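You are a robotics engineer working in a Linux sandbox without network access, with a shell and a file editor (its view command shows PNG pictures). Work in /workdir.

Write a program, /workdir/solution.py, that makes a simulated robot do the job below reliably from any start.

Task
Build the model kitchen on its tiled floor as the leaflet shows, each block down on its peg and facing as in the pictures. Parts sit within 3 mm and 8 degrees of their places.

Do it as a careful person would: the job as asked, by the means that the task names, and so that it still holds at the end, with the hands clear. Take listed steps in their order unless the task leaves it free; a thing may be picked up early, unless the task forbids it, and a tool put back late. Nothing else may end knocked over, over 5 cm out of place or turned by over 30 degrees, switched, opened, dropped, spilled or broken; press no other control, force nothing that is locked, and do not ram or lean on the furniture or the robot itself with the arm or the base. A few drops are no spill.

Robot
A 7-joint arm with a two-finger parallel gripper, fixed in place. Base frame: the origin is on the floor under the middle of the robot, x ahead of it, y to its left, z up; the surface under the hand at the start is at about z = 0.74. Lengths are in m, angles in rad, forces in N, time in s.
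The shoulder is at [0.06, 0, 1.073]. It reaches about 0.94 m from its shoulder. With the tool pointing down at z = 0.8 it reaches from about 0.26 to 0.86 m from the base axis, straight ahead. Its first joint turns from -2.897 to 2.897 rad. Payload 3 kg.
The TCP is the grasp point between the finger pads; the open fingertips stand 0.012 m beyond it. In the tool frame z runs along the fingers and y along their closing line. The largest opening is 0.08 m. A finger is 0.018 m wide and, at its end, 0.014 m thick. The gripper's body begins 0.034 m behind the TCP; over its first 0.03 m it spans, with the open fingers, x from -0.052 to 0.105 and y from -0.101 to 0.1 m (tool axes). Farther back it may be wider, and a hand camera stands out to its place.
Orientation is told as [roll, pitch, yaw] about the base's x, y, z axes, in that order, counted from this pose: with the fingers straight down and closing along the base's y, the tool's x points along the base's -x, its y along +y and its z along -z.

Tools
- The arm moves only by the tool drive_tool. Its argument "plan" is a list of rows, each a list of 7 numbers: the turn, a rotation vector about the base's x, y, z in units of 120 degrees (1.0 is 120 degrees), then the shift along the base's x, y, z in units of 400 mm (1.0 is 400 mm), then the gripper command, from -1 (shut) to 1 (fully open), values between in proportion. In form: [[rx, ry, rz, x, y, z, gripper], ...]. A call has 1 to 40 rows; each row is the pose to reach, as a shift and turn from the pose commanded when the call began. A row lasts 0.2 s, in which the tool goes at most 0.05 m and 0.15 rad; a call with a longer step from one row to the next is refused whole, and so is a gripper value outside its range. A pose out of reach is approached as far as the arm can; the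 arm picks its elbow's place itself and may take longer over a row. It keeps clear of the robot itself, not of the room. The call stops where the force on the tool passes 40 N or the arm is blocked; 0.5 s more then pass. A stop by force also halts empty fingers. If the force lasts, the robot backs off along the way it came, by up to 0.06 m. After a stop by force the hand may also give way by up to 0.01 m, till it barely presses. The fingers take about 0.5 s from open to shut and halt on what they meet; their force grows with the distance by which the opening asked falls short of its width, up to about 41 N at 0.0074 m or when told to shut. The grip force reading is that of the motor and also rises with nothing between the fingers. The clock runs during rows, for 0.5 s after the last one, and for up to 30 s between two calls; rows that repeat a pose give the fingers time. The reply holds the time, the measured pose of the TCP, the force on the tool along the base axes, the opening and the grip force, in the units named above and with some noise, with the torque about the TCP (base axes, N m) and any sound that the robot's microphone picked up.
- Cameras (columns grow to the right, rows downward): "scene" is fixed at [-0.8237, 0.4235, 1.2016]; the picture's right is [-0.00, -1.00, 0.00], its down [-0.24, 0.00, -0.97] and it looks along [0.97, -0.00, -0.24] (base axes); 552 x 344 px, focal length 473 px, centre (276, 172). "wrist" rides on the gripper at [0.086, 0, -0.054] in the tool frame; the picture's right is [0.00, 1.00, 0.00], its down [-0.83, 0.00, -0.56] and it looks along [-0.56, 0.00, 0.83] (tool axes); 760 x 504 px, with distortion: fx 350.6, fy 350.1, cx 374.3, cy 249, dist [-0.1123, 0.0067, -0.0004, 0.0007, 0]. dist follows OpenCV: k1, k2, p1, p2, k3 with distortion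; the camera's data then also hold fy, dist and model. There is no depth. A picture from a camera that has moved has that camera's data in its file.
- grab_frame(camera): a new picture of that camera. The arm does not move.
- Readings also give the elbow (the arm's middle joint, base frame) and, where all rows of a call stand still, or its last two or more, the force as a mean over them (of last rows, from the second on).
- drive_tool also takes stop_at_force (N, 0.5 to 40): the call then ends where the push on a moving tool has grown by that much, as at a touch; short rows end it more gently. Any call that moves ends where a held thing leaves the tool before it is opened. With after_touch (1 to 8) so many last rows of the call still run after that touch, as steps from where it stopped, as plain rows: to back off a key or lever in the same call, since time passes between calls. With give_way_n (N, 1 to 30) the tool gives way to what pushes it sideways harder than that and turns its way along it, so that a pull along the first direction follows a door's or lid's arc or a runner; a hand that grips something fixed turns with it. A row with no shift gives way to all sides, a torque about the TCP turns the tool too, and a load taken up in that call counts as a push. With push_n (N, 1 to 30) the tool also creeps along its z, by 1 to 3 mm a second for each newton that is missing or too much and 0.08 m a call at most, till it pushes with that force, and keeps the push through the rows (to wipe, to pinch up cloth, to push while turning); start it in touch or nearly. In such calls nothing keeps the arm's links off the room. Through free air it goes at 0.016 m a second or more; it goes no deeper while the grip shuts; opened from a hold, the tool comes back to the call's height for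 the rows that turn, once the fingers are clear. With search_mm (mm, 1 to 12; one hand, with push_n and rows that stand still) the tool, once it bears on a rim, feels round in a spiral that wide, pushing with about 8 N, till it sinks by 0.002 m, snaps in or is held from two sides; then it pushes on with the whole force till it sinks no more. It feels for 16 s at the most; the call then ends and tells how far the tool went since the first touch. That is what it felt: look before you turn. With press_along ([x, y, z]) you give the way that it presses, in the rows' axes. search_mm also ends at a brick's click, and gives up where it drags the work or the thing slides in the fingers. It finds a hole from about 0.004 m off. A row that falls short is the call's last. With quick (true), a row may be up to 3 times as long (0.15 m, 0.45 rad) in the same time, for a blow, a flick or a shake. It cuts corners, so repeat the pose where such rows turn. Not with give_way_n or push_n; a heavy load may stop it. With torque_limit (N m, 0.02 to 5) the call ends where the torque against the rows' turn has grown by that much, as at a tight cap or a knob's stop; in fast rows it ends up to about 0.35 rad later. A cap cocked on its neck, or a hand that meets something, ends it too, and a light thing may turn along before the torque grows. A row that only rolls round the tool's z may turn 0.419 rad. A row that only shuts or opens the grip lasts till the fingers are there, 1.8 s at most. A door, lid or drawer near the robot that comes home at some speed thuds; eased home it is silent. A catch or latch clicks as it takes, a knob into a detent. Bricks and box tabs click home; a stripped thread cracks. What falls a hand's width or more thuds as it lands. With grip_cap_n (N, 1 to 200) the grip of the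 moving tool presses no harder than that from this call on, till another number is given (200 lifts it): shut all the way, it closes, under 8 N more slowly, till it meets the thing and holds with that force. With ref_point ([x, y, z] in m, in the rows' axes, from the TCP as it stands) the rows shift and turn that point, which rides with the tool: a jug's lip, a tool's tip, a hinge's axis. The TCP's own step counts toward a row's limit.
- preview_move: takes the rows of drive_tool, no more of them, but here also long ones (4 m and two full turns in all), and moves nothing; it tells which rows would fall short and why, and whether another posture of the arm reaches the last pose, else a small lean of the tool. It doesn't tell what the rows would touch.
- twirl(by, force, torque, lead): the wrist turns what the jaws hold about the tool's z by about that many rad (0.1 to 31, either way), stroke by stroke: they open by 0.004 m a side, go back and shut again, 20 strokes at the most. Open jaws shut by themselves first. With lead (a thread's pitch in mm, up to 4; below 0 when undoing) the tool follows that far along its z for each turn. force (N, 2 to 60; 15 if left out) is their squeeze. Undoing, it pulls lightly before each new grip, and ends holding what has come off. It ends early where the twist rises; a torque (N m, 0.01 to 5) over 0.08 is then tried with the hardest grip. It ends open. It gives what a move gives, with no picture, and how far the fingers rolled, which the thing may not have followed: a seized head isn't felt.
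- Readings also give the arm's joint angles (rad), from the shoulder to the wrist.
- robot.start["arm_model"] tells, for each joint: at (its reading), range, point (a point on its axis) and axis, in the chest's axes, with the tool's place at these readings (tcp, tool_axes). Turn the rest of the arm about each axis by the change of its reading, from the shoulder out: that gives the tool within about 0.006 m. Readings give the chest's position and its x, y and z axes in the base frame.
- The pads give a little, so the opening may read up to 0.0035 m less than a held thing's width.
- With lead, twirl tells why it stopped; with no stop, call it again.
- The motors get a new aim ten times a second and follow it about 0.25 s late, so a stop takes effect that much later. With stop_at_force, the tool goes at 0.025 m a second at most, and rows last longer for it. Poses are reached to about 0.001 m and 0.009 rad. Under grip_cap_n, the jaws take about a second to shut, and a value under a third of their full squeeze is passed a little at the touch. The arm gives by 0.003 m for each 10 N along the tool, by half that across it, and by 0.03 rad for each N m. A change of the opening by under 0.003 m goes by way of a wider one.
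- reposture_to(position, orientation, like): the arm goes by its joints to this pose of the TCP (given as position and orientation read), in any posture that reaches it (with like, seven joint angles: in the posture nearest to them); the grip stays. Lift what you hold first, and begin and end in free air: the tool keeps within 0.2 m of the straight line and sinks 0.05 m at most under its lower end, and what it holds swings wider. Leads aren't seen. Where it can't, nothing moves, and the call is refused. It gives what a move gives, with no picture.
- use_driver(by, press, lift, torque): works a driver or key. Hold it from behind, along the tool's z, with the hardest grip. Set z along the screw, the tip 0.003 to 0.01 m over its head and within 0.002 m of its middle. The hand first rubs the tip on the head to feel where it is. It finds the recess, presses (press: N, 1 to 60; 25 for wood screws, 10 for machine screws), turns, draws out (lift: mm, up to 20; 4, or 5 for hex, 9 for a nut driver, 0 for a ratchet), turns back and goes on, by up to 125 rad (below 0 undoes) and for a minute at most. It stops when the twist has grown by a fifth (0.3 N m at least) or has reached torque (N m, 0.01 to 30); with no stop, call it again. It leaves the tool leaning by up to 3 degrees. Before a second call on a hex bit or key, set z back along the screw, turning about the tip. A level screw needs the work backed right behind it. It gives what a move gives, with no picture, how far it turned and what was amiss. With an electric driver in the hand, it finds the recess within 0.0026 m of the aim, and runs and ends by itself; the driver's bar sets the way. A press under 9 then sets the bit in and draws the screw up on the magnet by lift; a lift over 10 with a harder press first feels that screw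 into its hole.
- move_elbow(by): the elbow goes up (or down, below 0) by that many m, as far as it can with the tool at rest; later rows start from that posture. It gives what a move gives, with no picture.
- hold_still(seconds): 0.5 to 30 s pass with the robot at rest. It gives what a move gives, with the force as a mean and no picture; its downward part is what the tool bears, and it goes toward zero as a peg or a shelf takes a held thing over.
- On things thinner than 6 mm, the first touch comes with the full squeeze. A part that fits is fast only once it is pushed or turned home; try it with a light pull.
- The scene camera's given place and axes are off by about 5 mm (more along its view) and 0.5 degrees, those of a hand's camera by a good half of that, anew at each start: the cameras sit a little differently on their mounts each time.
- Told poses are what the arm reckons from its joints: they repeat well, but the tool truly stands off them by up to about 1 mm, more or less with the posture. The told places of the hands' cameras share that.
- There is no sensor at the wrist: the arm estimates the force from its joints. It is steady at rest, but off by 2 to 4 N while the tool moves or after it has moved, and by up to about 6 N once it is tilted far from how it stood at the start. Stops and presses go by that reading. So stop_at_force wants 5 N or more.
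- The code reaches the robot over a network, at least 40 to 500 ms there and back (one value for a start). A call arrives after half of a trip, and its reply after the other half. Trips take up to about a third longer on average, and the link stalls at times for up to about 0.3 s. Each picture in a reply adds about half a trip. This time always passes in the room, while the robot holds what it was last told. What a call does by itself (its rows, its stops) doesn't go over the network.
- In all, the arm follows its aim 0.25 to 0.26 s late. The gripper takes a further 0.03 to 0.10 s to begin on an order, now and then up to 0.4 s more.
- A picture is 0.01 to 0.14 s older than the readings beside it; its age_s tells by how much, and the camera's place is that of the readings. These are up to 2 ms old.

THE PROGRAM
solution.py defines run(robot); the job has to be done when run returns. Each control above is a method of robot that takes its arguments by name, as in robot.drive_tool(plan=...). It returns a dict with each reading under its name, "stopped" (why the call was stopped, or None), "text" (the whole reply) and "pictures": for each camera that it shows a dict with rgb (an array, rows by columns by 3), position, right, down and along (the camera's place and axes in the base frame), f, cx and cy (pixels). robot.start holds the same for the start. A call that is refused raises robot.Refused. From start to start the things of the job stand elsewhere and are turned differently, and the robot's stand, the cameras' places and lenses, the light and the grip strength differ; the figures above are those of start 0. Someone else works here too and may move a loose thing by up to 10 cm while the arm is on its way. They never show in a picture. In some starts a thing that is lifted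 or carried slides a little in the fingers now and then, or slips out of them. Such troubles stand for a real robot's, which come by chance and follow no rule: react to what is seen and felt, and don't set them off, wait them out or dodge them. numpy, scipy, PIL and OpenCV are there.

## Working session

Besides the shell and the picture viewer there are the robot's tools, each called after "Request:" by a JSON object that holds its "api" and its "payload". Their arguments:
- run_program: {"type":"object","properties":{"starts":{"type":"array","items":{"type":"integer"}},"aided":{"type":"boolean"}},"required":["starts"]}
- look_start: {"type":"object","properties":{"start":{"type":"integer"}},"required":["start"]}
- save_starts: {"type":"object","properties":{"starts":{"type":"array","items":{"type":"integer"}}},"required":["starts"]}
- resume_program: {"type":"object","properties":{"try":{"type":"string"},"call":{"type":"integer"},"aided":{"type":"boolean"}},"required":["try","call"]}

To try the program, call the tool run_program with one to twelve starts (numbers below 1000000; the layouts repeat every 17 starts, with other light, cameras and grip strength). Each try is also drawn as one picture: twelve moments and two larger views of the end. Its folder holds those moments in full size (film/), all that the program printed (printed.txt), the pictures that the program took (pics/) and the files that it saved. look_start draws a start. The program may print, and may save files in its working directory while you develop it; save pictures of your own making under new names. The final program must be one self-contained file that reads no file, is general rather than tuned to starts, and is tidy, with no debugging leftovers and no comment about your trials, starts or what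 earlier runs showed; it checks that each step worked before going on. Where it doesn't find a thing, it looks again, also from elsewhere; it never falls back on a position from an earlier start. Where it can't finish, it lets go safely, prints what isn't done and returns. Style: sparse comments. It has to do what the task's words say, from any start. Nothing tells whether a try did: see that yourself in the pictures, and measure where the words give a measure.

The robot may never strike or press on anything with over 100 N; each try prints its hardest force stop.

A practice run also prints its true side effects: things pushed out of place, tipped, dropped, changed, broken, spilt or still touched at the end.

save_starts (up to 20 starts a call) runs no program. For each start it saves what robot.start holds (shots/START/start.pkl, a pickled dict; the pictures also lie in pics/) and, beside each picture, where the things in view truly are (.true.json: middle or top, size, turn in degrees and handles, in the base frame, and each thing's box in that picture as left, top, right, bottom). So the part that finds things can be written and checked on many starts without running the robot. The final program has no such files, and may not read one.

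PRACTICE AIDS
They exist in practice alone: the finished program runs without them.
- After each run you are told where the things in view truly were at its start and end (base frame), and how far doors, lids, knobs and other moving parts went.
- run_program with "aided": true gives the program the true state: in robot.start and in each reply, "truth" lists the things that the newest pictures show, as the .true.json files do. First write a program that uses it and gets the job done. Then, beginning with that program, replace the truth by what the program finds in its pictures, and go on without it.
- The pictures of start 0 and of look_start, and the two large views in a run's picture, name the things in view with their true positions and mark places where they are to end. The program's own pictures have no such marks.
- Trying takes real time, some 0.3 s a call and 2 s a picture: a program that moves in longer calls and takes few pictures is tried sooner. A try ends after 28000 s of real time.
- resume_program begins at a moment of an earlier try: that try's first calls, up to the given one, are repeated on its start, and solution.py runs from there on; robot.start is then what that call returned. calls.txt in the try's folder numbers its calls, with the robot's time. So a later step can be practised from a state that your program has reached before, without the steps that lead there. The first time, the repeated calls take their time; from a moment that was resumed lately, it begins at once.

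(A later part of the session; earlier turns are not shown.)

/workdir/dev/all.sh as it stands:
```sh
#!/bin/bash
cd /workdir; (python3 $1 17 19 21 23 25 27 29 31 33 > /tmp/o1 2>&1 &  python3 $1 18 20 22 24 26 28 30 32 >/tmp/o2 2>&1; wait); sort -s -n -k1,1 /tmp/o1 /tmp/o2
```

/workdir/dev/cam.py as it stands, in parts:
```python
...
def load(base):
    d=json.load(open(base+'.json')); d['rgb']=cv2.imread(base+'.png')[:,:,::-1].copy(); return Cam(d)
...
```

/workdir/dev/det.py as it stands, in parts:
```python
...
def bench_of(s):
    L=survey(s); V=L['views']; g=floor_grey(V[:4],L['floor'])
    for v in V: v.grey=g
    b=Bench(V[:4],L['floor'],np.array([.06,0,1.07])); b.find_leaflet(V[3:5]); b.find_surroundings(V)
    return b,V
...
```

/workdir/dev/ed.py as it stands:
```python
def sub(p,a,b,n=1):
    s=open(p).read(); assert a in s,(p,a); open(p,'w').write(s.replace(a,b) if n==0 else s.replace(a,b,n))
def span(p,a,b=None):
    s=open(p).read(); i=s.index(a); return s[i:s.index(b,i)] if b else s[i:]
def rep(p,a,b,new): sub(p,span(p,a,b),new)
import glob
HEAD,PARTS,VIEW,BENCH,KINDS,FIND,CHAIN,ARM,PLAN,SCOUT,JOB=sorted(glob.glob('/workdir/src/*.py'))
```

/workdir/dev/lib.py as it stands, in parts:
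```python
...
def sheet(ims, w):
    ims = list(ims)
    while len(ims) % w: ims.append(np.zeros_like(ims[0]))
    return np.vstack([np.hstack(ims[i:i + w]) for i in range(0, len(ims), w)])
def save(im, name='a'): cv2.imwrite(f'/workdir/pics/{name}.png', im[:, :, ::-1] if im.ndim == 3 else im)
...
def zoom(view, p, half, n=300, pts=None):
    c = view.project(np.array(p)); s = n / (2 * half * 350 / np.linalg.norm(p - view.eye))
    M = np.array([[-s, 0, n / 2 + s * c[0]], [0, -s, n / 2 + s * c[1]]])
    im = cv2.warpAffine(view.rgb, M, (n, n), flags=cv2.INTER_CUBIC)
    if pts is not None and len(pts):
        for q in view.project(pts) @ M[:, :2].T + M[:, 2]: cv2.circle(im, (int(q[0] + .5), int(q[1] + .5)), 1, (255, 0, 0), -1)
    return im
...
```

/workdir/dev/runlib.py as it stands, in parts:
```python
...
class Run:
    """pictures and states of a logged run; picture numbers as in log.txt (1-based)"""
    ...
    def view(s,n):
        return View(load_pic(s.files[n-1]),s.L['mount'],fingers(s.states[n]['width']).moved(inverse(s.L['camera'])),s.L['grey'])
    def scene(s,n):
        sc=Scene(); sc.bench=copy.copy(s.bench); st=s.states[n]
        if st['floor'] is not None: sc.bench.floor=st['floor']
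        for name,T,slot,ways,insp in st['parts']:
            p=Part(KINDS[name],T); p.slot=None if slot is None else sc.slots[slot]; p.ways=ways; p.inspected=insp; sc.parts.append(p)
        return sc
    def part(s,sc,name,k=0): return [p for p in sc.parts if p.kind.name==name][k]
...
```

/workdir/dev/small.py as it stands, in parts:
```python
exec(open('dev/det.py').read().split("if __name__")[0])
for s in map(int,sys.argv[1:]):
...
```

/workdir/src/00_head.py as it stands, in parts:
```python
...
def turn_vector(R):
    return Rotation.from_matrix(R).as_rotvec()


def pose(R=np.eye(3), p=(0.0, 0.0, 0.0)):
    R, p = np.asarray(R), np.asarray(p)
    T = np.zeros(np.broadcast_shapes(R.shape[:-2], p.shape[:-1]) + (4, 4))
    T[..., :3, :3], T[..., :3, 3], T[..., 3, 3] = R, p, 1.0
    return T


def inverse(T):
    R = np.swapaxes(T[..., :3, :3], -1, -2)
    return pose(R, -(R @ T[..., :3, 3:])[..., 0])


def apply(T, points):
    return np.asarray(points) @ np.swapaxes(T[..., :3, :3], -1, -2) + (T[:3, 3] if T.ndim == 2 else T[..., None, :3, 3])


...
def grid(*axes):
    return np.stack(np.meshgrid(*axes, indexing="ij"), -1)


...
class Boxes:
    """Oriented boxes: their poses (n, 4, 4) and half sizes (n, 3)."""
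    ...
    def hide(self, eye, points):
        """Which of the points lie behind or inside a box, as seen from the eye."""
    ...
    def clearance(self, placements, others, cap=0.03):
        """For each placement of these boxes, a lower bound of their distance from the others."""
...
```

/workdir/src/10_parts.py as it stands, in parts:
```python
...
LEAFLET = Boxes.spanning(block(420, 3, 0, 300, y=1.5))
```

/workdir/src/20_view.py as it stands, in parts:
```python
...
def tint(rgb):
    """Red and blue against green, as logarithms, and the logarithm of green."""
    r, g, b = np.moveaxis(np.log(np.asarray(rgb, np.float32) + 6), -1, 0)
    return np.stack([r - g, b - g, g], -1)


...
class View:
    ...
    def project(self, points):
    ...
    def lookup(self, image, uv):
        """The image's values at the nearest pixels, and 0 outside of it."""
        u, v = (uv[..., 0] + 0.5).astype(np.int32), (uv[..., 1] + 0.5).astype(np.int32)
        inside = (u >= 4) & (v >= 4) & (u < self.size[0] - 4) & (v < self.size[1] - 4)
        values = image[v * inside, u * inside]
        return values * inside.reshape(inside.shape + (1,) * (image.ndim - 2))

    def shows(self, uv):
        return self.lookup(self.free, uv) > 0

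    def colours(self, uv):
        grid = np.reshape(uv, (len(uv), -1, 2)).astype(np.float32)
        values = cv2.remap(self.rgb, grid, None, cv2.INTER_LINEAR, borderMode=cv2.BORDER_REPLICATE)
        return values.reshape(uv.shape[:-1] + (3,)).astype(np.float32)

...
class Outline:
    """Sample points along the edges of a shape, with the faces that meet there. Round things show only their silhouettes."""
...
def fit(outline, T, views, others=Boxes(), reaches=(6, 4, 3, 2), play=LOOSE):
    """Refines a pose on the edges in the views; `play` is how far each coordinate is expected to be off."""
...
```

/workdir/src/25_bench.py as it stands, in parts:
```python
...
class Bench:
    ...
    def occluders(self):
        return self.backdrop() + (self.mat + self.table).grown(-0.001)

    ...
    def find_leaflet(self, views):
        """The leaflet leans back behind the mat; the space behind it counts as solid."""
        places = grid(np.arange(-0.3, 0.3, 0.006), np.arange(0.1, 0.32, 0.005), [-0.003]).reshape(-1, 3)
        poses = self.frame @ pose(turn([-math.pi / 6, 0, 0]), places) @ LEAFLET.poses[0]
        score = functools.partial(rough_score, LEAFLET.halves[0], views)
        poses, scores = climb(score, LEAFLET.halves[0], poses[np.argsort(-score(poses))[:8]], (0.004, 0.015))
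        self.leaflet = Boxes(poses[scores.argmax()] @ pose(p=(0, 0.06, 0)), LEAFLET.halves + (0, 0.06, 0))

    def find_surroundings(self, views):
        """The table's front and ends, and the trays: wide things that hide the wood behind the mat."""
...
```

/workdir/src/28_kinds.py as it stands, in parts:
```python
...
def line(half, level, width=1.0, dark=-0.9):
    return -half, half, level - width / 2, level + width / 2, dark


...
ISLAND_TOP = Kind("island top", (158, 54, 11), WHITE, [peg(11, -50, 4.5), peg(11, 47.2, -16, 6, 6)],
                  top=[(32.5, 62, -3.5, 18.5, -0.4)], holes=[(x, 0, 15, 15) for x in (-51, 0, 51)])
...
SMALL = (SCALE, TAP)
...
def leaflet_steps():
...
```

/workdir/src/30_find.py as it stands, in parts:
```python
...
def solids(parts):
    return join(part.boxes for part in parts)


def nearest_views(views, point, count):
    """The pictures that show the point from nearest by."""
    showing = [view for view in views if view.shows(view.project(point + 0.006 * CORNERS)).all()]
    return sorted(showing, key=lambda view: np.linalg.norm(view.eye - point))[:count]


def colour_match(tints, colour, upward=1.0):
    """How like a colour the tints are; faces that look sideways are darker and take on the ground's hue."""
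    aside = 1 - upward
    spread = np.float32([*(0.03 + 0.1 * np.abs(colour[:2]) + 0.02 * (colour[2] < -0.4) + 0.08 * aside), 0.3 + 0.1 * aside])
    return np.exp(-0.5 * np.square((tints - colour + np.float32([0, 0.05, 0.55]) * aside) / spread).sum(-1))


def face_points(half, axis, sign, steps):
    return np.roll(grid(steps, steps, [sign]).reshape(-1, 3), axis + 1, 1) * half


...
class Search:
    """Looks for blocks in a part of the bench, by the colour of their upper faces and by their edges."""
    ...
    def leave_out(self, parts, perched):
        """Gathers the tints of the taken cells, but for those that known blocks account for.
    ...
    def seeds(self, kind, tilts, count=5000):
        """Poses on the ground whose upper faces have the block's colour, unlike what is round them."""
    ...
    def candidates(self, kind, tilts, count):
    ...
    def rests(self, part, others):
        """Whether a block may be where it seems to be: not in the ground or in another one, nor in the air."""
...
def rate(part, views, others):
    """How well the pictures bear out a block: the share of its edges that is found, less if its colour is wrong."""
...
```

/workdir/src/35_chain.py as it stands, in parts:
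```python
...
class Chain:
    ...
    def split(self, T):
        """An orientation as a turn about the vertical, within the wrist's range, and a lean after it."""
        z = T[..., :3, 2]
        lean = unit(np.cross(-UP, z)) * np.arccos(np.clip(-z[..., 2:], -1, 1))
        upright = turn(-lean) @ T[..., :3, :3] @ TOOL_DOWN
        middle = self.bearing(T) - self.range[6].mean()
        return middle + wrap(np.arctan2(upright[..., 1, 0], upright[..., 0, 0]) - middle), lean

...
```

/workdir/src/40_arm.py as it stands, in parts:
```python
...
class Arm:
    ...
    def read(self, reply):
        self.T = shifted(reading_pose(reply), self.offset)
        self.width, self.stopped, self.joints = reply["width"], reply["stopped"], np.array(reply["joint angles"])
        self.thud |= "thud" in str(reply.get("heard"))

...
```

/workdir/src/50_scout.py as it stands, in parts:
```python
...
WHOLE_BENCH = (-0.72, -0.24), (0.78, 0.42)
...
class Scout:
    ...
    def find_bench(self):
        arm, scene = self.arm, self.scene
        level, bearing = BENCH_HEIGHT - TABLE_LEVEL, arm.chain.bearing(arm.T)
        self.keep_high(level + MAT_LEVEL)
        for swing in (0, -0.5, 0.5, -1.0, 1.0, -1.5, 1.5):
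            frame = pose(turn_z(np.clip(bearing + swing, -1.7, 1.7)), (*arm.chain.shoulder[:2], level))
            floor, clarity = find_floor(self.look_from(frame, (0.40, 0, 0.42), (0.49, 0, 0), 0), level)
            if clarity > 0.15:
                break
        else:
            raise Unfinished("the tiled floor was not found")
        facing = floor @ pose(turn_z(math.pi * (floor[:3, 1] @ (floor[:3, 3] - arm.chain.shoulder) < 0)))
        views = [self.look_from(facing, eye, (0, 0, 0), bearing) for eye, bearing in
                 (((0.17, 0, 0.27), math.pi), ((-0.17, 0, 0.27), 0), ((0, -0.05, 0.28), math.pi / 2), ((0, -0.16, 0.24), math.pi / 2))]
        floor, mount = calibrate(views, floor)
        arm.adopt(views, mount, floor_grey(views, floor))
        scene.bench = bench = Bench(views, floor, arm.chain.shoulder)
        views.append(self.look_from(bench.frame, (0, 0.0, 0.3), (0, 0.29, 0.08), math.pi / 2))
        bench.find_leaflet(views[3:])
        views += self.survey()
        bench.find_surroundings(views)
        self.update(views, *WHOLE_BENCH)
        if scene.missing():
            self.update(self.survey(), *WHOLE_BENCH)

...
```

```bash
cd /workdir; python3 - <<'EOF'
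exec(open('dev/ed.py').read())
sub(BENCH,'''        self.leaflet = Boxes(poses[scores.argmax()] @ pose(p=(0, 0.06, 0)), LEAFLET.halves + (0, 0.06, 0))
''','''        T = fit(Outline(LEAFLET, 0.008), poses[scores.argmax()] @ inverse(LEAFLET.poses[0]), views, reaches=(16, 10, 6, 4, 3, 2))
        self.leaflet = Boxes(T @ LEAFLET.poses[0] @ pose(p=(0, 0.06, 0)), LEAFLET.halves + (0, 0.06, 0))
''')
sub(SCOUT,'''        bench.find_surroundings(views)
''','''        bench.find_leaflet(views)
        bench.find_surroundings(views)
''')
sub('dev/det.py','b.find_leaflet(V[3:5]); b.find_surroundings','b.find_leaflet(V[3:5]); b.find_leaflet(V); b.find_surroundings')
EOF
cat > /tmp/lf.py <<'EOF'
exec(open('dev/det.py').read().split("if __name__")[0])
def f(b):
    T=b.leaflet.poses[0]@pose(p=(0,-.06,0))@inverse(LEAFLET.poses[0])
    L=inverse(b.frame)@T; return f'{np.round(L[:3,3]*1000,1)} {np.round(np.degrees(turn_vector(L[:3,:3])),1)}'
for s in map(int,sys.argv[1:]):
    b,V=bench_of(s); t=time.time(); b.find_leaflet(V); t=time.time()-t; a=f(b); b.find_leaflet(V[3:5])
    print(s,a,'| two views',f(b),f'{t:.1f}s',flush=True)
EOF
dev/all.sh /tmp/lf.py
cat > /tmp/t71.py <<'EOF'
exec(open('dev/runlib.py').read())
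R=Run('033_start71'); b=R.bench; V=[R.view(n) for n in range(2,20)]
sc=R.scene(36); p=R.part(sc,'island top'); F=[q for q in sc.parts if q is not p and q.kind not in SMALL]
others=b.occluders()+solids(F)
S=Search(b,V,*WHOLE_BENCH); S.leave_out(F,False)
print('true',apply(inverse(b.frame),p.centre),p.T[2,:3],rate(p,V,others),S.rests(p,others),p.kind.body.clearance(p.T[None],others))
for t in ((0,),(0,.3,.6,.9)):
  for r,q in S.candidates(ISLAND_TOP,t,12): print(f'{r:.2f}',apply(inverse(b.frame),q.centre),q.T[2,:3],S.rests(q,others))
save(sheet([zoom(v,p.centre,.12,330) for v in nearest_views(V,p.centre,6)],3))
EOF
python3 /tmp/t71.py
```

```text
17 [  1.  217.6  -3.5] [-30.   -0.1  -0.4] | two views [  1.8 217.6  -3.7] [-29.9  -0.1  -0.2] 0.4s
18 [ -5.8 223.3  -3.8] [-30.2  -0.1   0.8] | two views [ -5.7 223.6  -4.1] [-30.   -0.1   0.9] 0.4s
19 [  5.7 200.8  -4.7] [-29.7  -0.8   2.4] | two views [  6.2 200.6  -4.6] [-29.7  -0.8   2.6] 0.4s
20 [ -1.1 217.4  -3.8] [-30.1  -0.    0. ] | two views [ -1.1 217.4  -3.8] [-30.1  -0.   -0. ] 0.4s
21 [  0.6 219.6  -4. ] [-29.9  -0.1   0.8] | two views [  0.  220.3  -4.3] [-29.7  -0.1   0.6] 0.4s
22 [ -6.2 214.   -4.5] [-29.9  -0.3   0.7] | two views [ -5.9 214.   -4.8] [-29.8  -0.3   0.7] 0.4s
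23 [-16.4 212.9  -3.5] [-30.1   0.1  -0.4] | two views [-15.8 213.2  -3.8] [-29.9   0.   -0.3] 0.4s
24 [-21.7 190.   -3.8] [-29.9  -0.2   0.5] | two views [-21.2 190.4  -4.2] [-29.7  -0.1   0.6] 0.5s
25 [-75.7 188.1  -4. ] [-29.9  -0.1   0.7] | two views [-77.9 188.2  -3.9] [-29.9  -0.    0.4] 0.4s
26 [-12.6 196.   -3.6] [-30.1   0.8  -1.8] | two views [-13.5 195.6  -3.6] [-30.    0.7  -2. ] 0.4s
27 [  0.9 219.1  -4.1] [-30.   -0.    0.3] | two views [  1.1 218.6  -4. ] [-30.1  -0.1   0.3] 0.4s
28 [  2.8 219.2  -3.4] [-30.4  -0.2   0.2] | two views [ -4.3 228.4  -8.2] [-28.6   0.   -0.9] 0.4s
29 [  8.1 200.8  -4.1] [-29.9   0.3  -0.6] | two views [  7.2 200.2  -3.9] [-30.    0.4  -0.8] 0.4s
30 [-29.5 202.6  -3.9] [-29.8   0.9  -3.4] | two views [-29.1 202.1  -3.8] [-29.8   0.9  -3.3] 0.4s
31 [ 31.4 210.7  -3.3] [-30.   -0.6   2.8] | two views [ 31.1 210.9  -3.7] [-29.8  -0.6   2.7] 0.4s
32 [  1.2 217.5  -3.5] [-30.   0.   0.] | two views [  1.5 217.8  -4.1] [-29.7   0.1   0.1] 0.4s
33 [-13.5 213.   -4.2] [-29.8  -0.4   1.2] | two views [-12.8 213.   -4.4] [-29.7  -0.4   1.3] 0.5sTraceback (most recent call last):
  File "/tmp/t71.py", line 3, in <module>
    sc=R.scene(36); p=R.part(sc,'island top'); F=[q for q in sc.parts if q is not p and q.kind not in SMALL]
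                      ~~~~~~^^^^^^^^^^^^^^^^^
  File "<string>", line 20, in part
IndexError: list index out of range
```

View /workdir/pics/a.png

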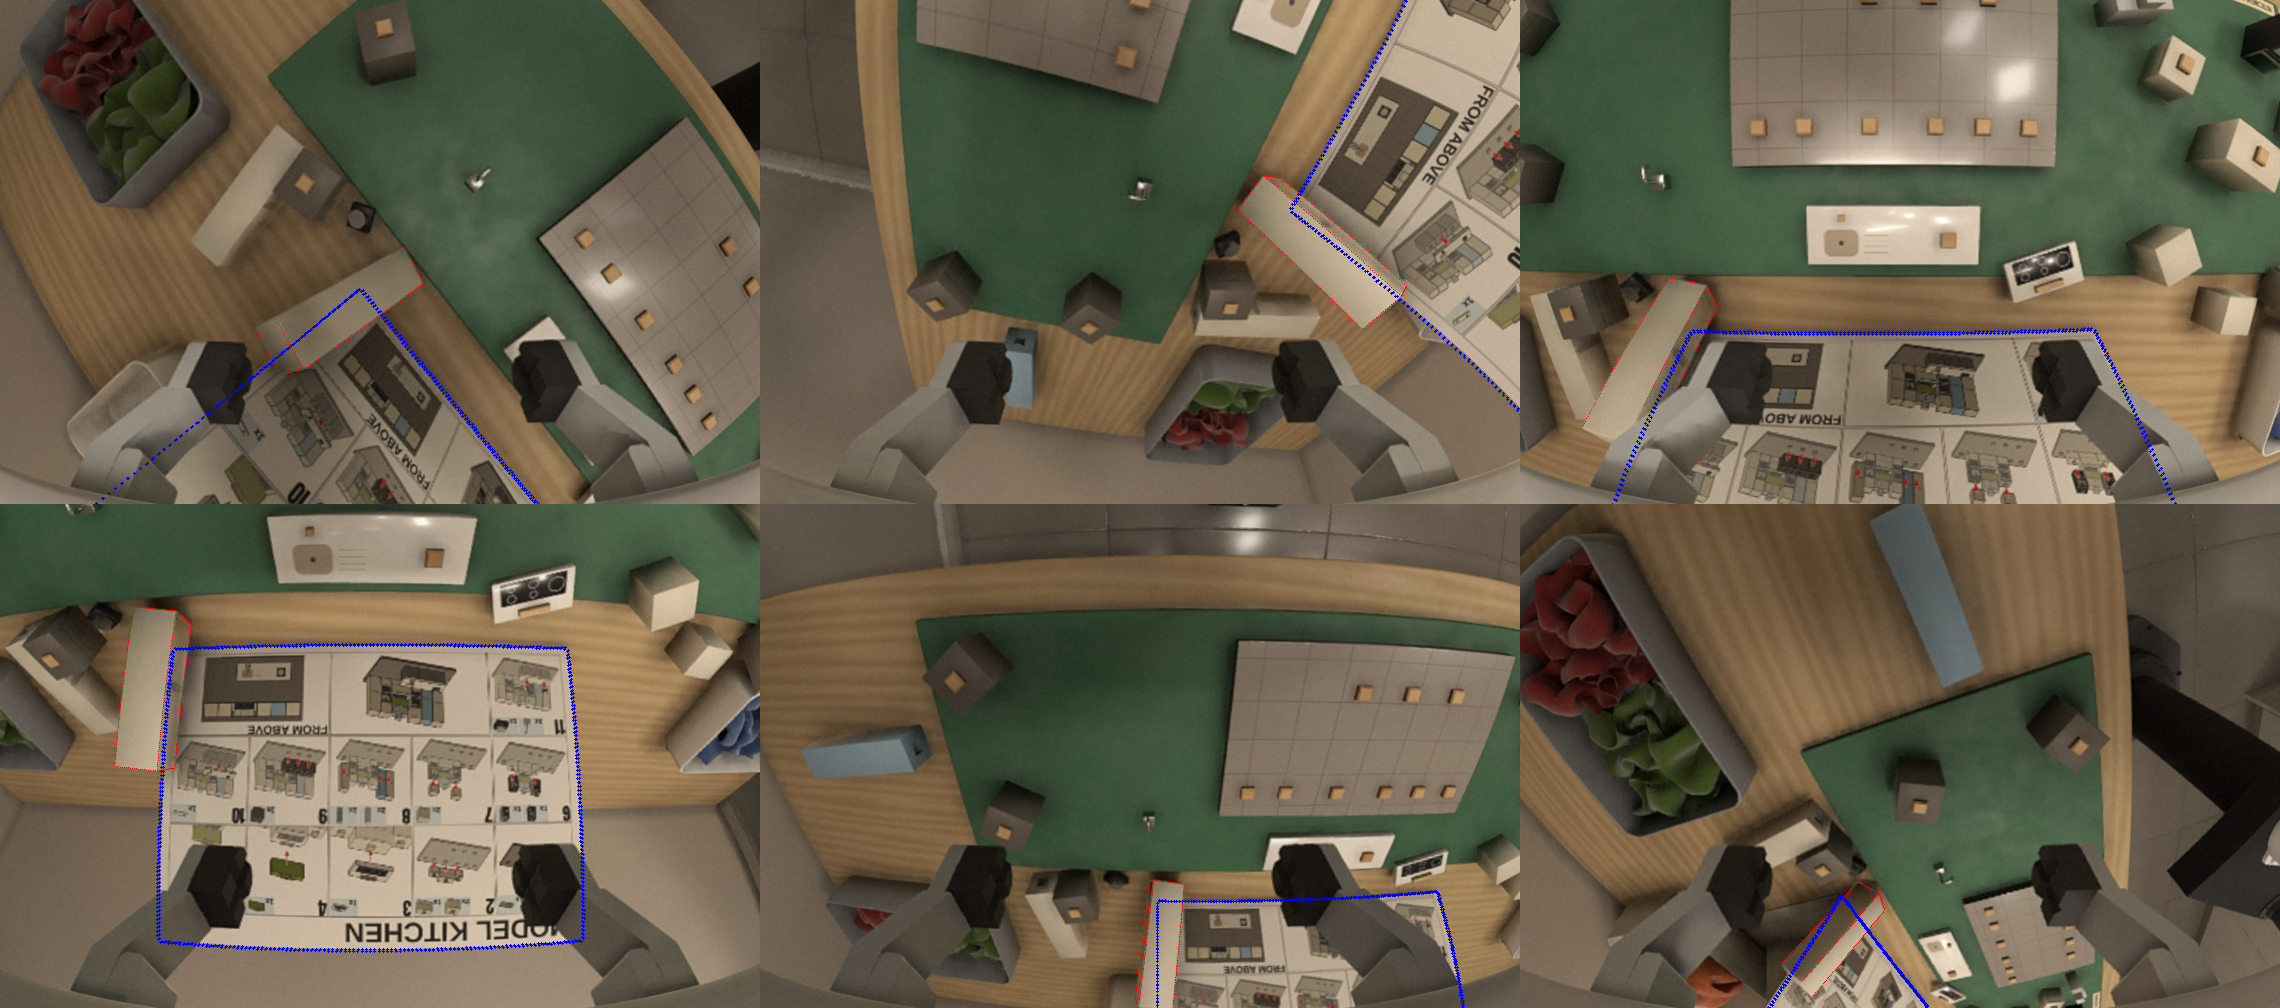

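```bash
cd /workdir; sed -n 44,125p runs/033_start71/log.txt | grep '^#' | cut -c1-170
```

```text
#     find_small 0.8116 <scale (-140.8,153.7,-6.4 y98.5 t17.1) riv6>
#     find_small 0.7084 <scale (-442.9,393.7,-12.8 y-98.6 t90.9) riv6>
#     find_small 0.9787 <tap (479.7,60.3,-17.4 y16.6 t82.2) riv23>
#     find_small 0.6791 <tap (-134.7,191.7,-6.6 y97.4 t85.1) riv23>
#     find_small 0.6414 <tap (-3.7,171.9,-10.9 y-67.9 t92.2) riv23>
#     find_small 0.5862 <tap (-146.1,148.5,-9.2 y-77.9 t13.9) riv23>
#     find_small 0.8406 <tap (-440.3,403.2,-19.3 y-179.5 t2.8) riv23>
#     find_small 0.8025 <tap (-440.8,325.2,-15.5 y-176.1 t76.9) riv23>
# update  -0.7200 -0.2400 0.7800 0.4200 => None missing ['island top']
# <coffee machine (-499.2,84.7,-5.1 y-72.3 t90.3) riv4>
# <larder (388.2,231.4,49.0 y44.7 t0.3) riv0>
# <cupboard (-211.0,94.2,7.4 y91.9 t0.6) riv8>
# <larder (215.2,221.8,48.9 y-87.8 t0.2) riv0>
# <wide drawer (-254.3,-142.0,5.8 y-0.3 t15.7) riv1>
# <cupboard (-364.7,19.6,7.1 y149.0 t0.1) riv10>
# <fridge (368.1,96.1,59.0 y-14.0 t0.2) riv0>
# <hood (-481.2,167.5,-14.1 y109.3 t90.1) riv1>
# <island unit (148.3,170.9,10.6 y-20.4 t0.3) riv1>
# <island unit (393.3,-72.0,11.2 y75.7 t0.3) riv1>
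# <low drawer (-216.3,-38.9,1.6 y111.6 t1.3) riv3>
# <island unit (193.0,71.7,11.0 y-27.4 t0.3) riv1>
# <oven (-260.8,237.5,10.6 y135.2 t0.6) riv2>
# <splashback (-313.7,-22.6,2.4 y86.5 t0.1) riv0>
# <low drawer (-343.6,234.7,-8.5 y20.2 t0.5) riv3>
# <hob (-382.5,-62.6,-11.1 y-125.1 t2.4) riv0>
# <scale (462.3,115.6,-13.4 y173.0 t25.7) riv6>
# <tap (479.7,60.3,-17.4 y16.6 t82.2) riv23>
# update  -0.7200 -0.2400 0.7800 0.4200 => None missing []
# <coffee machine (-499.2,84.7,-5.1 y-72.3 t90.3) riv4>
# <larder (388.2,231.4,49.0 y44.7 t0.3) riv0>
# <cupboard (-211.0,94.2,7.4 y91.9 t0.6) riv8>
# <larder (215.2,221.8,48.9 y-87.8 t0.2) riv0>
# <wide drawer (-254.3,-142.0,5.8 y-0.3 t15.7) riv1>
# <cupboard (-364.7,19.6,7.1 y149.0 t0.1) riv10>
# <fridge (368.1,96.1,59.0 y-14.0 t0.2) riv0>
# <hood (-481.2,167.5,-14.1 y109.3 t90.1) riv1>
# <island unit (148.3,170.9,10.6 y-20.4 t0.3) riv1>
# <island unit (393.3,-72.0,11.2 y75.7 t0.3) riv1>
# <low drawer (-216.3,-38.9,1.6 y111.6 t1.3) riv3>
# <island unit (193.0,71.7,11.0 y-27.4 t0.3) riv1>
# <oven (-260.8,237.5,10.6 y135.2 t0.6) riv2>
# <splashback (-313.7,-22.6,2.4 y86.5 t0.1) riv0>
# <low drawer (-343.6,234.7,-8.5 y20.2 t0.5) riv3>
# <hob (-382.5,-62.6,-11.1 y-125.1 t2.4) riv0>
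# <scale (462.3,115.6,-13.4 y173.0 t25.7) riv6>
# <tap (479.7,60.3,-17.4 y16.6 t82.2) riv23>
# <island top (-78.9,178.8,-8.9 y9.7 t0.9) riv0>
# inspect <island top (-78.9,178.8,-8.9 y9.7 t0.9) riv0>
#     refit (-79.0,179.1,-9.1 y9.8 t0.0) 0.7415
#     refit (-78.9,179.0,-9.0 y9.8 t0.0) 0.7931
#     orient island top [ -0.  125.  125.1 138.8]
# take <island top (-78.9,179.0,-9.0 y9.8 t0.0) riv0> grasp(w54 c0.39 at[-3.  0. 10.] z[ 0.26  0.   -0.97] x[1.  0.  0.3])
```

```bash
cd /workdir; sed -i "s/R.scene(36)/R.scene(33)/" /tmp/t71.py; grep -n "pic 3[2-6]$\|^# inspect <island top" runs/033_start71/log.txt | head; python3 /tmp/t71.py
```

```text
96:  65 pic 32
117:# inspect <island top (-78.9,178.8,-8.9 y9.7 t0.9) riv0>
119:  67 pic 33
125:  69 pic 34
133:  75 pic 35
137:  77 pic 36
true [-0.0803  0.1383  0.0061] [0.0021 0.0157 0.9999] 0.6202642361857434 True [0.001]
0.05 [ 0.0191  0.3842 -0.0003] [ 0.0427 -0.0338  0.9985] False
0.05 [ 0.1006  0.4006 -0.0083] [0.0013 0.063  0.998 ] True
0.05 [-0.0642  0.3938  0.0058] [ 0.1588 -0.2733  0.9487] False
0.05 [-0.0002  0.406   0.0074] [0.016  0.08   0.9967] False
0.05 [ 0.0125  0.415  -0.0085] [-0.0661  0.0564  0.9962] False
0.05 [ 0.1161  0.363  -0.005 ] [0.008  0.0504 0.9987] False
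0.05 [-0.0865  0.3863  0.0069] [-0.0274 -0.1832  0.9827] False
-0.05 [ 0.1797  0.3872 -0.0085] [-0.0959  0.1703  0.9807] False
0.05 [-0.0795  0.3726 -0.0047] [ 0.0164 -0.0598  0.9981] False
0.05 [-0.0328  0.4161 -0.0031] [0.2862 0.1113 0.9517] False
-0.05 [-0.1635  0.376   0.0083] [-0.0516 -0.2755  0.9599] False
-0.04 [-0.1687  0.3905  0.0079] [ 0.0639 -0.0889  0.994 ] True
-0.05 [-0.5795  0.3957  0.0247] [-0.0627  0.7167 -0.6946] False
0.05 [0.0081 0.3874 0.0179] [ 0.0023  0.4433 -0.8964] False
0.05 [0.025  0.4166 0.0457] [-0.4792  0.1452  0.8656] False
0.25 [-0.5176  0.3802  0.0164] [-0.1403  0.9139 -0.381 ] False
0.30 [-0.0685  0.2551  0.0558] [-0.8033  0.0613  0.5925] False
0.05 [0.0216 0.3734 0.0161] [ 0.0408  0.5921 -0.8048] False
0.05 [-0.0037  0.4116  0.0087] [ 0.0904  0.4143 -0.9056] True
0.05 [-0.0029  0.3865  0.0198] [ 0.2076  0.6665 -0.716 ] False
0.05 [-0.0117  0.4067  0.0123] [-0.0906  0.6343 -0.7677] False
0.05 [-0.0068  0.3895  0.0202] [ 0.0266  0.5033 -0.8637] False
0.05 [-0.0204  0.3874  0.0077] [-0.0891  0.39   -0.9165] False
-0.05 [-0.5922  0.4036  0.0183] [-0.0887  0.7598 -0.6441] False
```

View /workdir/pics/a.png

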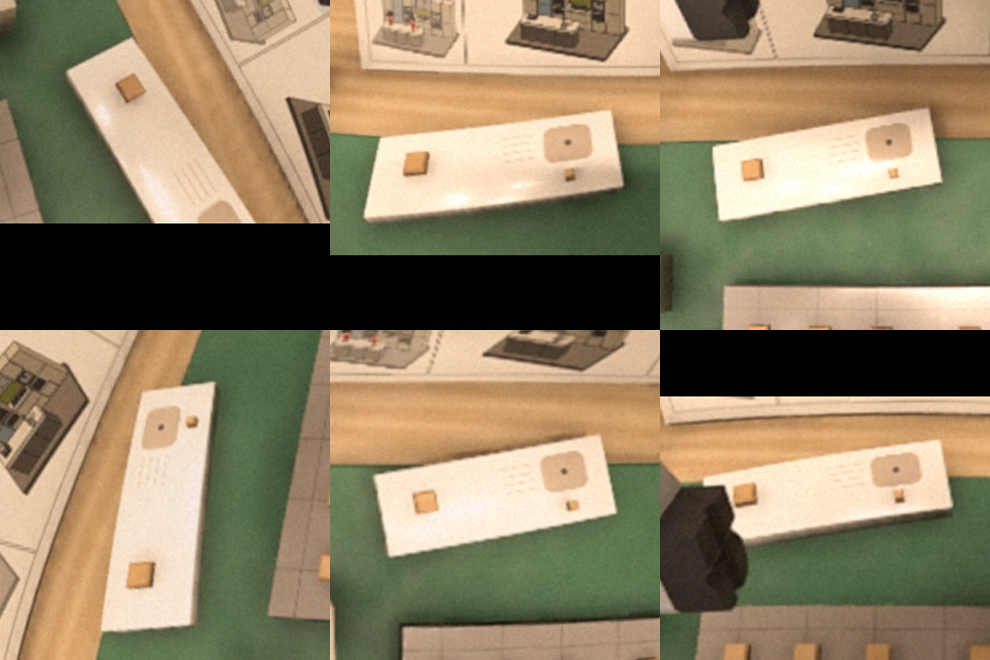

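```bash
cd /workdir; cat > /tmp/t71.py <<'EOF'
exec(open('dev/runlib.py').read())
R=Run('033_start71'); b=R.bench; V=[R.view(n) for n in range(2,20)]
sc=R.scene(33); p=R.part(sc,'island top'); F=[q for q in sc.parts if q is not p and q.kind not in SMALL]
S=Search(b,V,*WHOLE_BENCH); S.leave_out(F,False)
pts=apply(p.T,face_points(p.kind.half,2,1,np.linspace(-.8,.8,5)))
for v in V:
    uv=v.project(pts); s=v.shows(uv)
    if s.sum()>10: t=v.lookup(v.tints,uv[s]).astype(float); print(np.median(t,0), colour_match(t,p.kind.colour).mean().round(2),end=' | ')
poses,sc=S.seeds(ISLAND_TOP,(0,)); d=np.linalg.norm(poses[:,:3,3]-p.centre,axis=1)
print(); print(len(poses),(d<.02).sum(),sc[[0,100,1000,-1]]); L=apply(inverse(b.frame),poses[:,:3,3]); print(np.histogram(L[:,1],np.arange(-.25,.5,.05)))
EOF
python3 /tmp/t71.py
```

```text
[-0.1224  0.0954  0.585 ] 0.1 | [-0.0945  0.085   0.5273] 0.16 | [-0.0934  0.0603  0.5566] 0.29 | [-0.0999  0.0918  0.5327] 0.21 | [-0.0863  0.0518  0.5479] 0.35 | [-0.1498  0.0688  0.6138] 0.16 | [-0.0503  0.0397  0.4196] 0.75 | [-0.1037  0.0774  0.5654] 0.16 | [-0.1385  0.0633  0.6018] 0.11 | [-0.0914  0.0688  0.5508] 0.23 | [-0.1085  0.0834  0.5688] 0.13 | [-0.1058  0.0861  0.5674] 0.04 | [-0.0792  0.0661  0.5415] 0.31 | [-0.1553  0.0754  0.6152] 0.06 | [-0.1081  0.0916  0.5679] 0.19 | 
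5000 2 [0.3525 0.3027 0.2519 0.202 ]
(array([   0,    0,    0,    9,    0,    0,    0,    0,  112,    0,    0,   11, 2292, 2576]), array([-0.25, -0.2 , -0.15, -0.1 , -0.05, -0.  ,  0.05,  0.1 ,  0.15,  0.2 ,  0.25,  0.3 ,  0.35,  0.4 ,  0.45]))
```

```bash
cd /workdir; cat > /tmp/col.py <<'EOF'
exec(open('dev/runlib.py').read())
import os
D={}
for d in sorted(glob.glob('runs/0[123][345]_start*')):
    if not os.path.exists(d+'/log.pkl') or d[5:8] not in('013','014','015','024','033'): continue
    R=Run(d[5:]); b=R.bench
    n=next((n for n in range(19,min(60,len(R.states))) if len(R.states[n]['parts'])>=19),None) or 20
    sc=R.scene(n); V=[R.view(k) for k in range(2,20)]; rec={}
    fl=R.states[20]['floor']
    def med(pts,others):
        out=[]
        for v in V:
            uv=v.project(pts); s=v.shows(uv)&~others.hide(v.eye,pts)
            out.append(np.median(v.colours(uv[s]),0) if s.sum()>len(pts)/2 else np.full(3,np.nan))
        return np.array(out)
    rec['floor']=[med(apply(fl,grid(np.arange(-.13,.13,.02),np.arange(-.08,.08,.02),[0.0005]).reshape(-1,3)),sc.others())]
    for p in sc.parts:
        ax=np.abs(p.T[2,:3]).argmax()
        if abs(p.T[2,ax])>.95:
            pts=apply(p.T,face_points(p.kind.half,ax,np.sign(p.T[2,ax]),np.linspace(-.8,.8,6)))
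            rec.setdefault(p.kind.name,[]).append(med(pts,sc.occluders(p)))
    D[d[5:]]=(R.L['grey'],rec)
pickle.dump(D,open('/tmp/col.pkl','wb'))
EOF
python3 /tmp/col.py; cat > /tmp/col2.py <<'EOF'
exec(open('dev/lib.py').read())
import warnings; warnings.simplefilter('ignore')
D=pickle.load(open('/tmp/col.pkl','rb')); K={s.kind.name:s.kind for s in leaflet_steps()}
for name,(g,rec) in sorted(D.items(),key=lambda kv:kv[1][0][0]-kv[1][0][1]):
    s=f'{name:12s} grey {g[0]:5.2f} {g[1]:5.2f} {np.exp(g[2])-6:4.0f} '
    for k in ('island top','larder','fridge','island unit','splashback'):
        if k in rec:
            c=np.concatenate(rec[k]); c=c[~np.isnan(c[:,0])]; t=tint(c)-g; m=np.median(t,0)
            s+=f'| {k[:3]} {m[0]:5.2f} {m[1]:5.2f} {m[2]:4.2f} m{colour_match(t,K[k].colour).mean():.2f} '+(f'{np.median(c,0).max():3.0f}' if k=='island top' else '')
        else: s+='|'+' '*28
    print(s)
EOF
python3 /tmp/col2.py
```

```text
033_start70  grey  0.07 -0.08  163 | isl -0.07  0.07 0.43 m0.28 254| lar -0.06 -0.01 0.43 m0.35 | fri -0.19  0.15 0.11 m0.80 | isl  0.01 -0.02 -0.24 m0.70 | spl -0.08 -0.66 0.11 m0.50 
014_start2   grey  0.04 -0.11  102 | isl -0.03  0.03 0.57 m0.95 186| lar -0.01 -0.02 0.43 m0.83 | fri -0.20  0.15 0.17 m0.90 | isl  0.01 -0.02 -0.27 m0.79 | spl -0.09 -0.67 0.11 m0.59 
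015_start47  grey  0.05 -0.10  152 | isl -0.05  0.08 0.50 m0.35 255| lar -0.02 -0.02 0.42 m0.78 | fri -0.18  0.14 0.30 m0.75 | isl  0.01 -0.02 -0.29 m0.79 | spl -0.09 -0.65 0.13 m0.49 
024_start62  grey  0.07 -0.08  118 | isl -0.03  0.03 0.48 m0.92 204| lar -0.02 -0.03 0.47 m0.60 | fri -0.19  0.15 0.13 m0.91 | isl  0.00 -0.02 -0.27 m0.74 | spl -0.09 -0.68 0.05 m0.59 
033_start80  grey  0.09 -0.09  120 | isl -0.04  0.03 0.53 m0.92 220| lar -0.02 -0.03 0.40 m0.95 | fri -0.19  0.15 0.27 m0.84 | isl  0.00 -0.02 -0.35 m0.84 | spl -0.09 -0.67 0.08 m0.58 
014_start11  grey  0.08 -0.10  121 | isl -0.04  0.03 0.53 m0.94 218| lar -0.02 -0.03 0.41 m0.77 | fri -0.18  0.15 0.13 m0.89 | isl  0.01 -0.01 -0.32 m0.83 | spl -0.08 -0.65 0.07 m0.48 
024_start52  grey  0.08 -0.11  152 | isl -0.07  0.05 0.49 m0.46 254| lar -0.01 -0.03 0.37 m0.94 | fri -0.18  0.15 0.24 m0.82 | isl  0.01 -0.01 -0.33 m0.84 | spl -0.06 -0.68 0.08 m0.45 
015_start40  grey  0.07 -0.12  130 | isl -0.04  0.05 0.53 m0.79 233| lar -0.02 -0.02 0.46 m0.87 | fri -0.19  0.15 0.33 m0.69 | isl  0.01 -0.02 -0.30 m0.81 | spl -0.08 -0.69 0.11 m0.61 
015_start45  grey  0.09 -0.11  149 | isl -0.05  0.05 0.47 m0.61 253| lar -0.02 -0.03 0.40 m0.48 | fri -0.17  0.14 0.11 m0.79 | isl  0.01 -0.02 -0.30 m0.75 | spl -0.07 -0.66 0.04 m0.42 
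015_start44  grey  0.09 -0.12  130 | isl -0.04  0.03 0.54 m0.90 239| lar -0.02 -0.02 0.42 m0.88 | fri -0.19  0.15 0.18 m0.85 | isl -0.00 -0.01 -0.30 m0.82 | spl -0.08 -0.60 0.06 m0.29 
033_start78  grey  0.11 -0.10  114 | isl -0.04  0.03 0.51 m0.92 207| lar -0.02 -0.02 0.35 m0.94 | fri -0.19  0.14 0.20 m0.67 | isl  0.00 -0.01 -0.32 m0.81 | spl -0.08 -0.62 0.13 m0.37 
033_start79  grey  0.09 -0.12  127 | isl -0.03  0.03 0.51 m0.92 228| lar -0.02 -0.02 0.31 m0.65 | fri -0.19  0.15 0.08 m0.91 | isl  0.00 -0.02 -0.25 m0.72 | spl -0.10 -0.66 0.03 m0.53 
014_start1   grey  0.10 -0.12  105 | isl -0.04  0.03 0.55 m0.84 196| lar -0.02 -0.02 0.38 m0.91 | fri -0.20  0.15 0.30 m0.80 | isl -0.00 -0.00 -0.39 m0.84 | spl -0.08 -0.70 0.17 m0.56 
015_start42  grey  0.09 -0.12  128 | isl -0.05  0.04 0.58 m0.76 246| lar -0.02 -0.02 0.37 m0.88 | fri -0.19  0.15 0.06 m0.78 | isl  0.00 -0.01 -0.35 m0.91 | spl -0.11 -0.78 0.10 m0.89 
014_start3   grey  0.09 -0.14  131 | isl -0.06  0.05 0.54 m0.59 236| lar -0.01 -0.02 0.36 m0.87 | fri -0.18  0.16 0.23 m0.84 | isl  0.01 -0.01 -0.25 m0.76 | spl -0.10 -0.68 0.11 m0.54 
033_start74  grey  0.09 -0.13  125 | isl -0.04  0.04 0.53 m0.85 228| lar -0.02 -0.02 0.45 m0.88 | fri -0.19  0.15 0.25 m0.80 | isl  0.00 -0.02 -0.40 m0.86 | spl -0.09 -0.67 0.06 m0.58 
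024_start65  grey  0.07 -0.16  132 | isl -0.04  0.04 0.53 m0.84 235| lar -0.02 -0.02 0.43 m0.80 | fri -0.20  0.16 0.09 m0.96 | isl  0.00 -0.02 -0.29 m0.81 | spl -0.09 -0.67 0.03 m0.60 
024_start55  grey  0.10 -0.14  109 | isl -0.04  0.03 0.57 m0.90 210| lar -0.02 -0.02 0.36 m0.89 | fri -0.21  0.16 0.15 m0.87 | isl  0.00 -0.02 -0.31 m0.84 | spl -0.10 -0.78 0.18 m0.82 
033_start77  grey  0.11 -0.14  131 | isl -0.05  0.04 0.55 m0.70 246| lar -0.02 -0.03 0.28 m0.79 | fri -0.20  0.15 0.20 m0.93 | isl  0.00 -0.02 -0.35 m0.82 | spl -0.10 -0.77 0.10 m0.86 
024_start54  grey  0.11 -0.14  105 | isl -0.04  0.04 0.58 m0.92 206| lar -0.02 -0.03 0.40 m0.86 | fri -0.20  0.15 0.21 m0.90 | isl  0.00 -0.01 -0.26 m0.77 | spl -0.09 -0.66 0.11 m0.55 
024_start67  grey  0.11 -0.14  125 | isl -0.07  0.07 0.52 m0.42 224| lar -0.02 -0.02 0.32 m0.82 | fri -0.18  0.15 0.25 m0.57 | isl  0.01 -0.02 -0.25 m0.71 | spl -0.09 -0.67 0.07 m0.51 
024_start66  grey  0.10 -0.15  126 | isl -0.04  0.04 0.50 m0.92 226| lar -0.02 -0.03 0.25 m0.86 | fri -0.20  0.16 0.24 m0.84 | isl  0.01 -0.02 -0.37 m0.87 | spl -0.08 -0.66 0.08 m0.52 
033_start81  grey  0.13 -0.13  129 | isl -0.05  0.04 0.57 m0.65 248| lar -0.02 -0.02 0.48 m0.83 | fri -0.18  0.15 0.26 m0.81 | isl  0.01 -0.02 -0.37 m0.80 | spl -0.09 -0.68 0.08 m0.59 
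014_start10  grey  0.11 -0.14  121 | isl -0.07  0.06 0.55 m0.52 224| lar -0.02 -0.02 0.44 m0.91 | fri -0.18  0.15 0.25 m0.73 | isl  0.01 -0.01 -0.27 m0.79 | spl -0.09 -0.63 0.10 m0.44 
033_start76  grey  0.11 -0.15  130 | isl -0.05  0.05 0.50 m0.65 229| lar -0.02 -0.02 0.29 m0.81 | fri -0.20  0.15 0.10 m0.95 | isl  0.01 -0.02 -0.40 m0.88 | spl -0.10 -0.75 0.11 m0.91 
015_start41  grey  0.13 -0.15  133 | isl -0.06  0.04 0.51 m0.77 247| lar -0.02 -0.02 0.28 m0.85 | fri -0.19  0.15 0.19 m0.87 | isl  0.00 -0.01 -0.38 m0.86 | spl -0.07 -0.64 0.11 m0.35 
013_start0   grey  0.12 -0.16  142 | isl -0.06  0.05 0.44 m0.61 238| lar -0.02 -0.02 0.22 m0.78 | fri -0.19  0.16 0.10 m0.89 | isl  0.02 -0.02 -0.38 m0.78 | spl -0.06 -0.64 0.07 m0.27 
033_start68  grey  0.16 -0.14   84 | isl -0.04  0.03 0.55 m0.91 168| lar -0.03 -0.04 0.30 m0.72 | fri -0.20  0.16 0.12 m0.88 | isl  0.00 -0.02 -0.33 m0.78 | spl -0.06 -0.67 0.13 m0.39 
015_start35  grey  0.14 -0.15  122 | isl -0.05  0.04 0.53 m0.76 231| lar -0.02 -0.02 0.39 m0.95 | fri -0.19  0.16 0.30 m0.83 | isl  0.00 -0.01 -0.47 m0.88 | spl -0.08 -0.70 0.13 m0.49 
024_start56  grey  0.13 -0.17  116 | isl -0.08  0.05 0.61 m0.47 228| lar -0.02 -0.02 0.42 m0.82 | fri -0.19  0.16 0.12 m0.85 | isl  0.01 -0.02 -0.24 m0.73 | spl -0.08 -0.67 0.17 m0.54 
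013_start5   grey  0.13 -0.19  119 | isl -0.04  0.04 0.52 m0.90 223| lar -0.02 -0.02 0.36 m0.90 | fri -0.20  0.16 0.12 m0.89 | isl  0.01 -0.02 -0.28 m0.77 | spl -0.07 -0.68 0.10 m0.46 
024_start58  grey  0.14 -0.17  117 | isl -0.05  0.04 0.55 m0.75 228| lar -0.02 -0.02 0.38 m0.87 | fri -0.19  0.16 0.33 m0.75 | isl  0.01 -0.02 -0.28 m0.76 | spl -0.07 -0.67 0.01 m0.40 
014_start4   grey  0.16 -0.16  122 | isl -0.07  0.04 0.56 m0.49 238| lar -0.02 -0.02 0.31 m0.85 | fri -0.20  0.15 0.01 m0.87 | isl  0.01 -0.03 -0.29 m0.73 | spl -0.11 -0.73 0.09 m0.87 
015_start37  grey  0.15 -0.18  139 | isl -0.09  0.07 0.52 m0.22 252| lar -0.02 -0.02 0.35 m0.85 | fri -0.19  0.15 0.21 m0.86 | isl  0.01 -0.02 -0.23 m0.69 | spl -0.09 -0.65 0.09 m0.50 
024_start60  grey  0.16 -0.17  122 | isl -0.07  0.06 0.56 m0.39 238| lar -0.02 -0.02 0.33 m0.83 | fri -0.19  0.16 0.23 m0.86 | isl  0.01 -0.02 -0.32 m0.79 | spl -0.10 -0.80 0.09 m0.85 
033_start72  grey  0.17 -0.17  113 | isl -0.04  0.03 0.51 m0.91 220| lar -0.02 -0.03 0.25 m0.83 | fri -0.21  0.15 0.08 m0.85 | isl  0.01 -0.02 -0.33 m0.83 | spl -0.11 -0.74 0.14 m0.73 
033_start71  grey  0.18 -0.19  131 | isl -0.10  0.07 0.56 m0.12 254| lar -0.03 -0.02 0.45 m0.72 | fri -0.18  0.16 0.23 m0.80 | isl  0.01 -0.02 -0.21 m0.67 | spl -0.08 -0.67 0.11 m0.52 
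024_start63  grey  0.22 -0.20  107 | isl -0.05  0.04 0.50 m0.79 216| lar -0.03 -0.02 0.40 m0.90 | fri -0.20  0.16 0.29 m0.83 | isl  0.01 -0.02 -0.38 m0.84 | spl -0.09 -0.66 0.07 m0.54 
024_start51  grey  0.20 -0.22  122 | isl -0.05  0.04 0.50 m0.73 241| lar -0.03 -0.02 0.31 m0.80 | fri -0.20  0.16 0.17 m0.92 | isl  0.01 -0.02 -0.35 m0.79 | spl -0.06 -0.63 0.07 m0.34 
```

```bash
cd /workdir; cat > /tmp/col3.py <<'EOF'
exec(open('dev/lib.py').read())
import warnings; warnings.simplefilter('ignore')
D=pickle.load(open('/tmp/col.pkl','rb')); K={s.kind.name:s.kind for s in leaflet_steps()}
im=np.full((700,1400,3),255,np.uint8); rng=np.random.default_rng(0)
for x in range(100,361,20):
    for o in (0,700):
        cv2.line(im,(o+int((x-100)*2.6),0),(o+int((x-100)*2.6),700),(225,225,225)); cv2.putText(im,str(x),(o+int((x-100)*2.6),690),0,.4,(0,0,0))
    cv2.line(im,(0,700-int((x-100)*4.2)),(1400,700-int((x-100)*4.2)),(225,225,225)); cv2.putText(im,str(x),(0,700-int((x-100)*4.2)),0,.4,(0,0,0))
for o in (0,700): cv2.line(im,(o,700),(o+int(160*2.6),700-int(160*4.2)),(0,0,0))
for name,(g,rec) in D.items():
    col=tuple(int(c) for c in rng.integers(0,220,3))
    for k,o in (('island top',0),('larder',700),('cupboard',700),('low drawer',700),('wide drawer',700)):
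        if k in rec:
            c=np.concatenate(rec[k]); c=c[~np.isnan(c[:,0])]; t=g+K[k].colour
            true=(c[:,2]+6)*np.exp(t[0]-t[1])-6
            for a,b in zip(true,c[:,0]): cv2.circle(im,(o+int((a-100)*2.6),700-int((b-100)*4.2)),2,col,-1)
save(im)
EOF
python3 /tmp/col3.py
```

```text
(no output)
```

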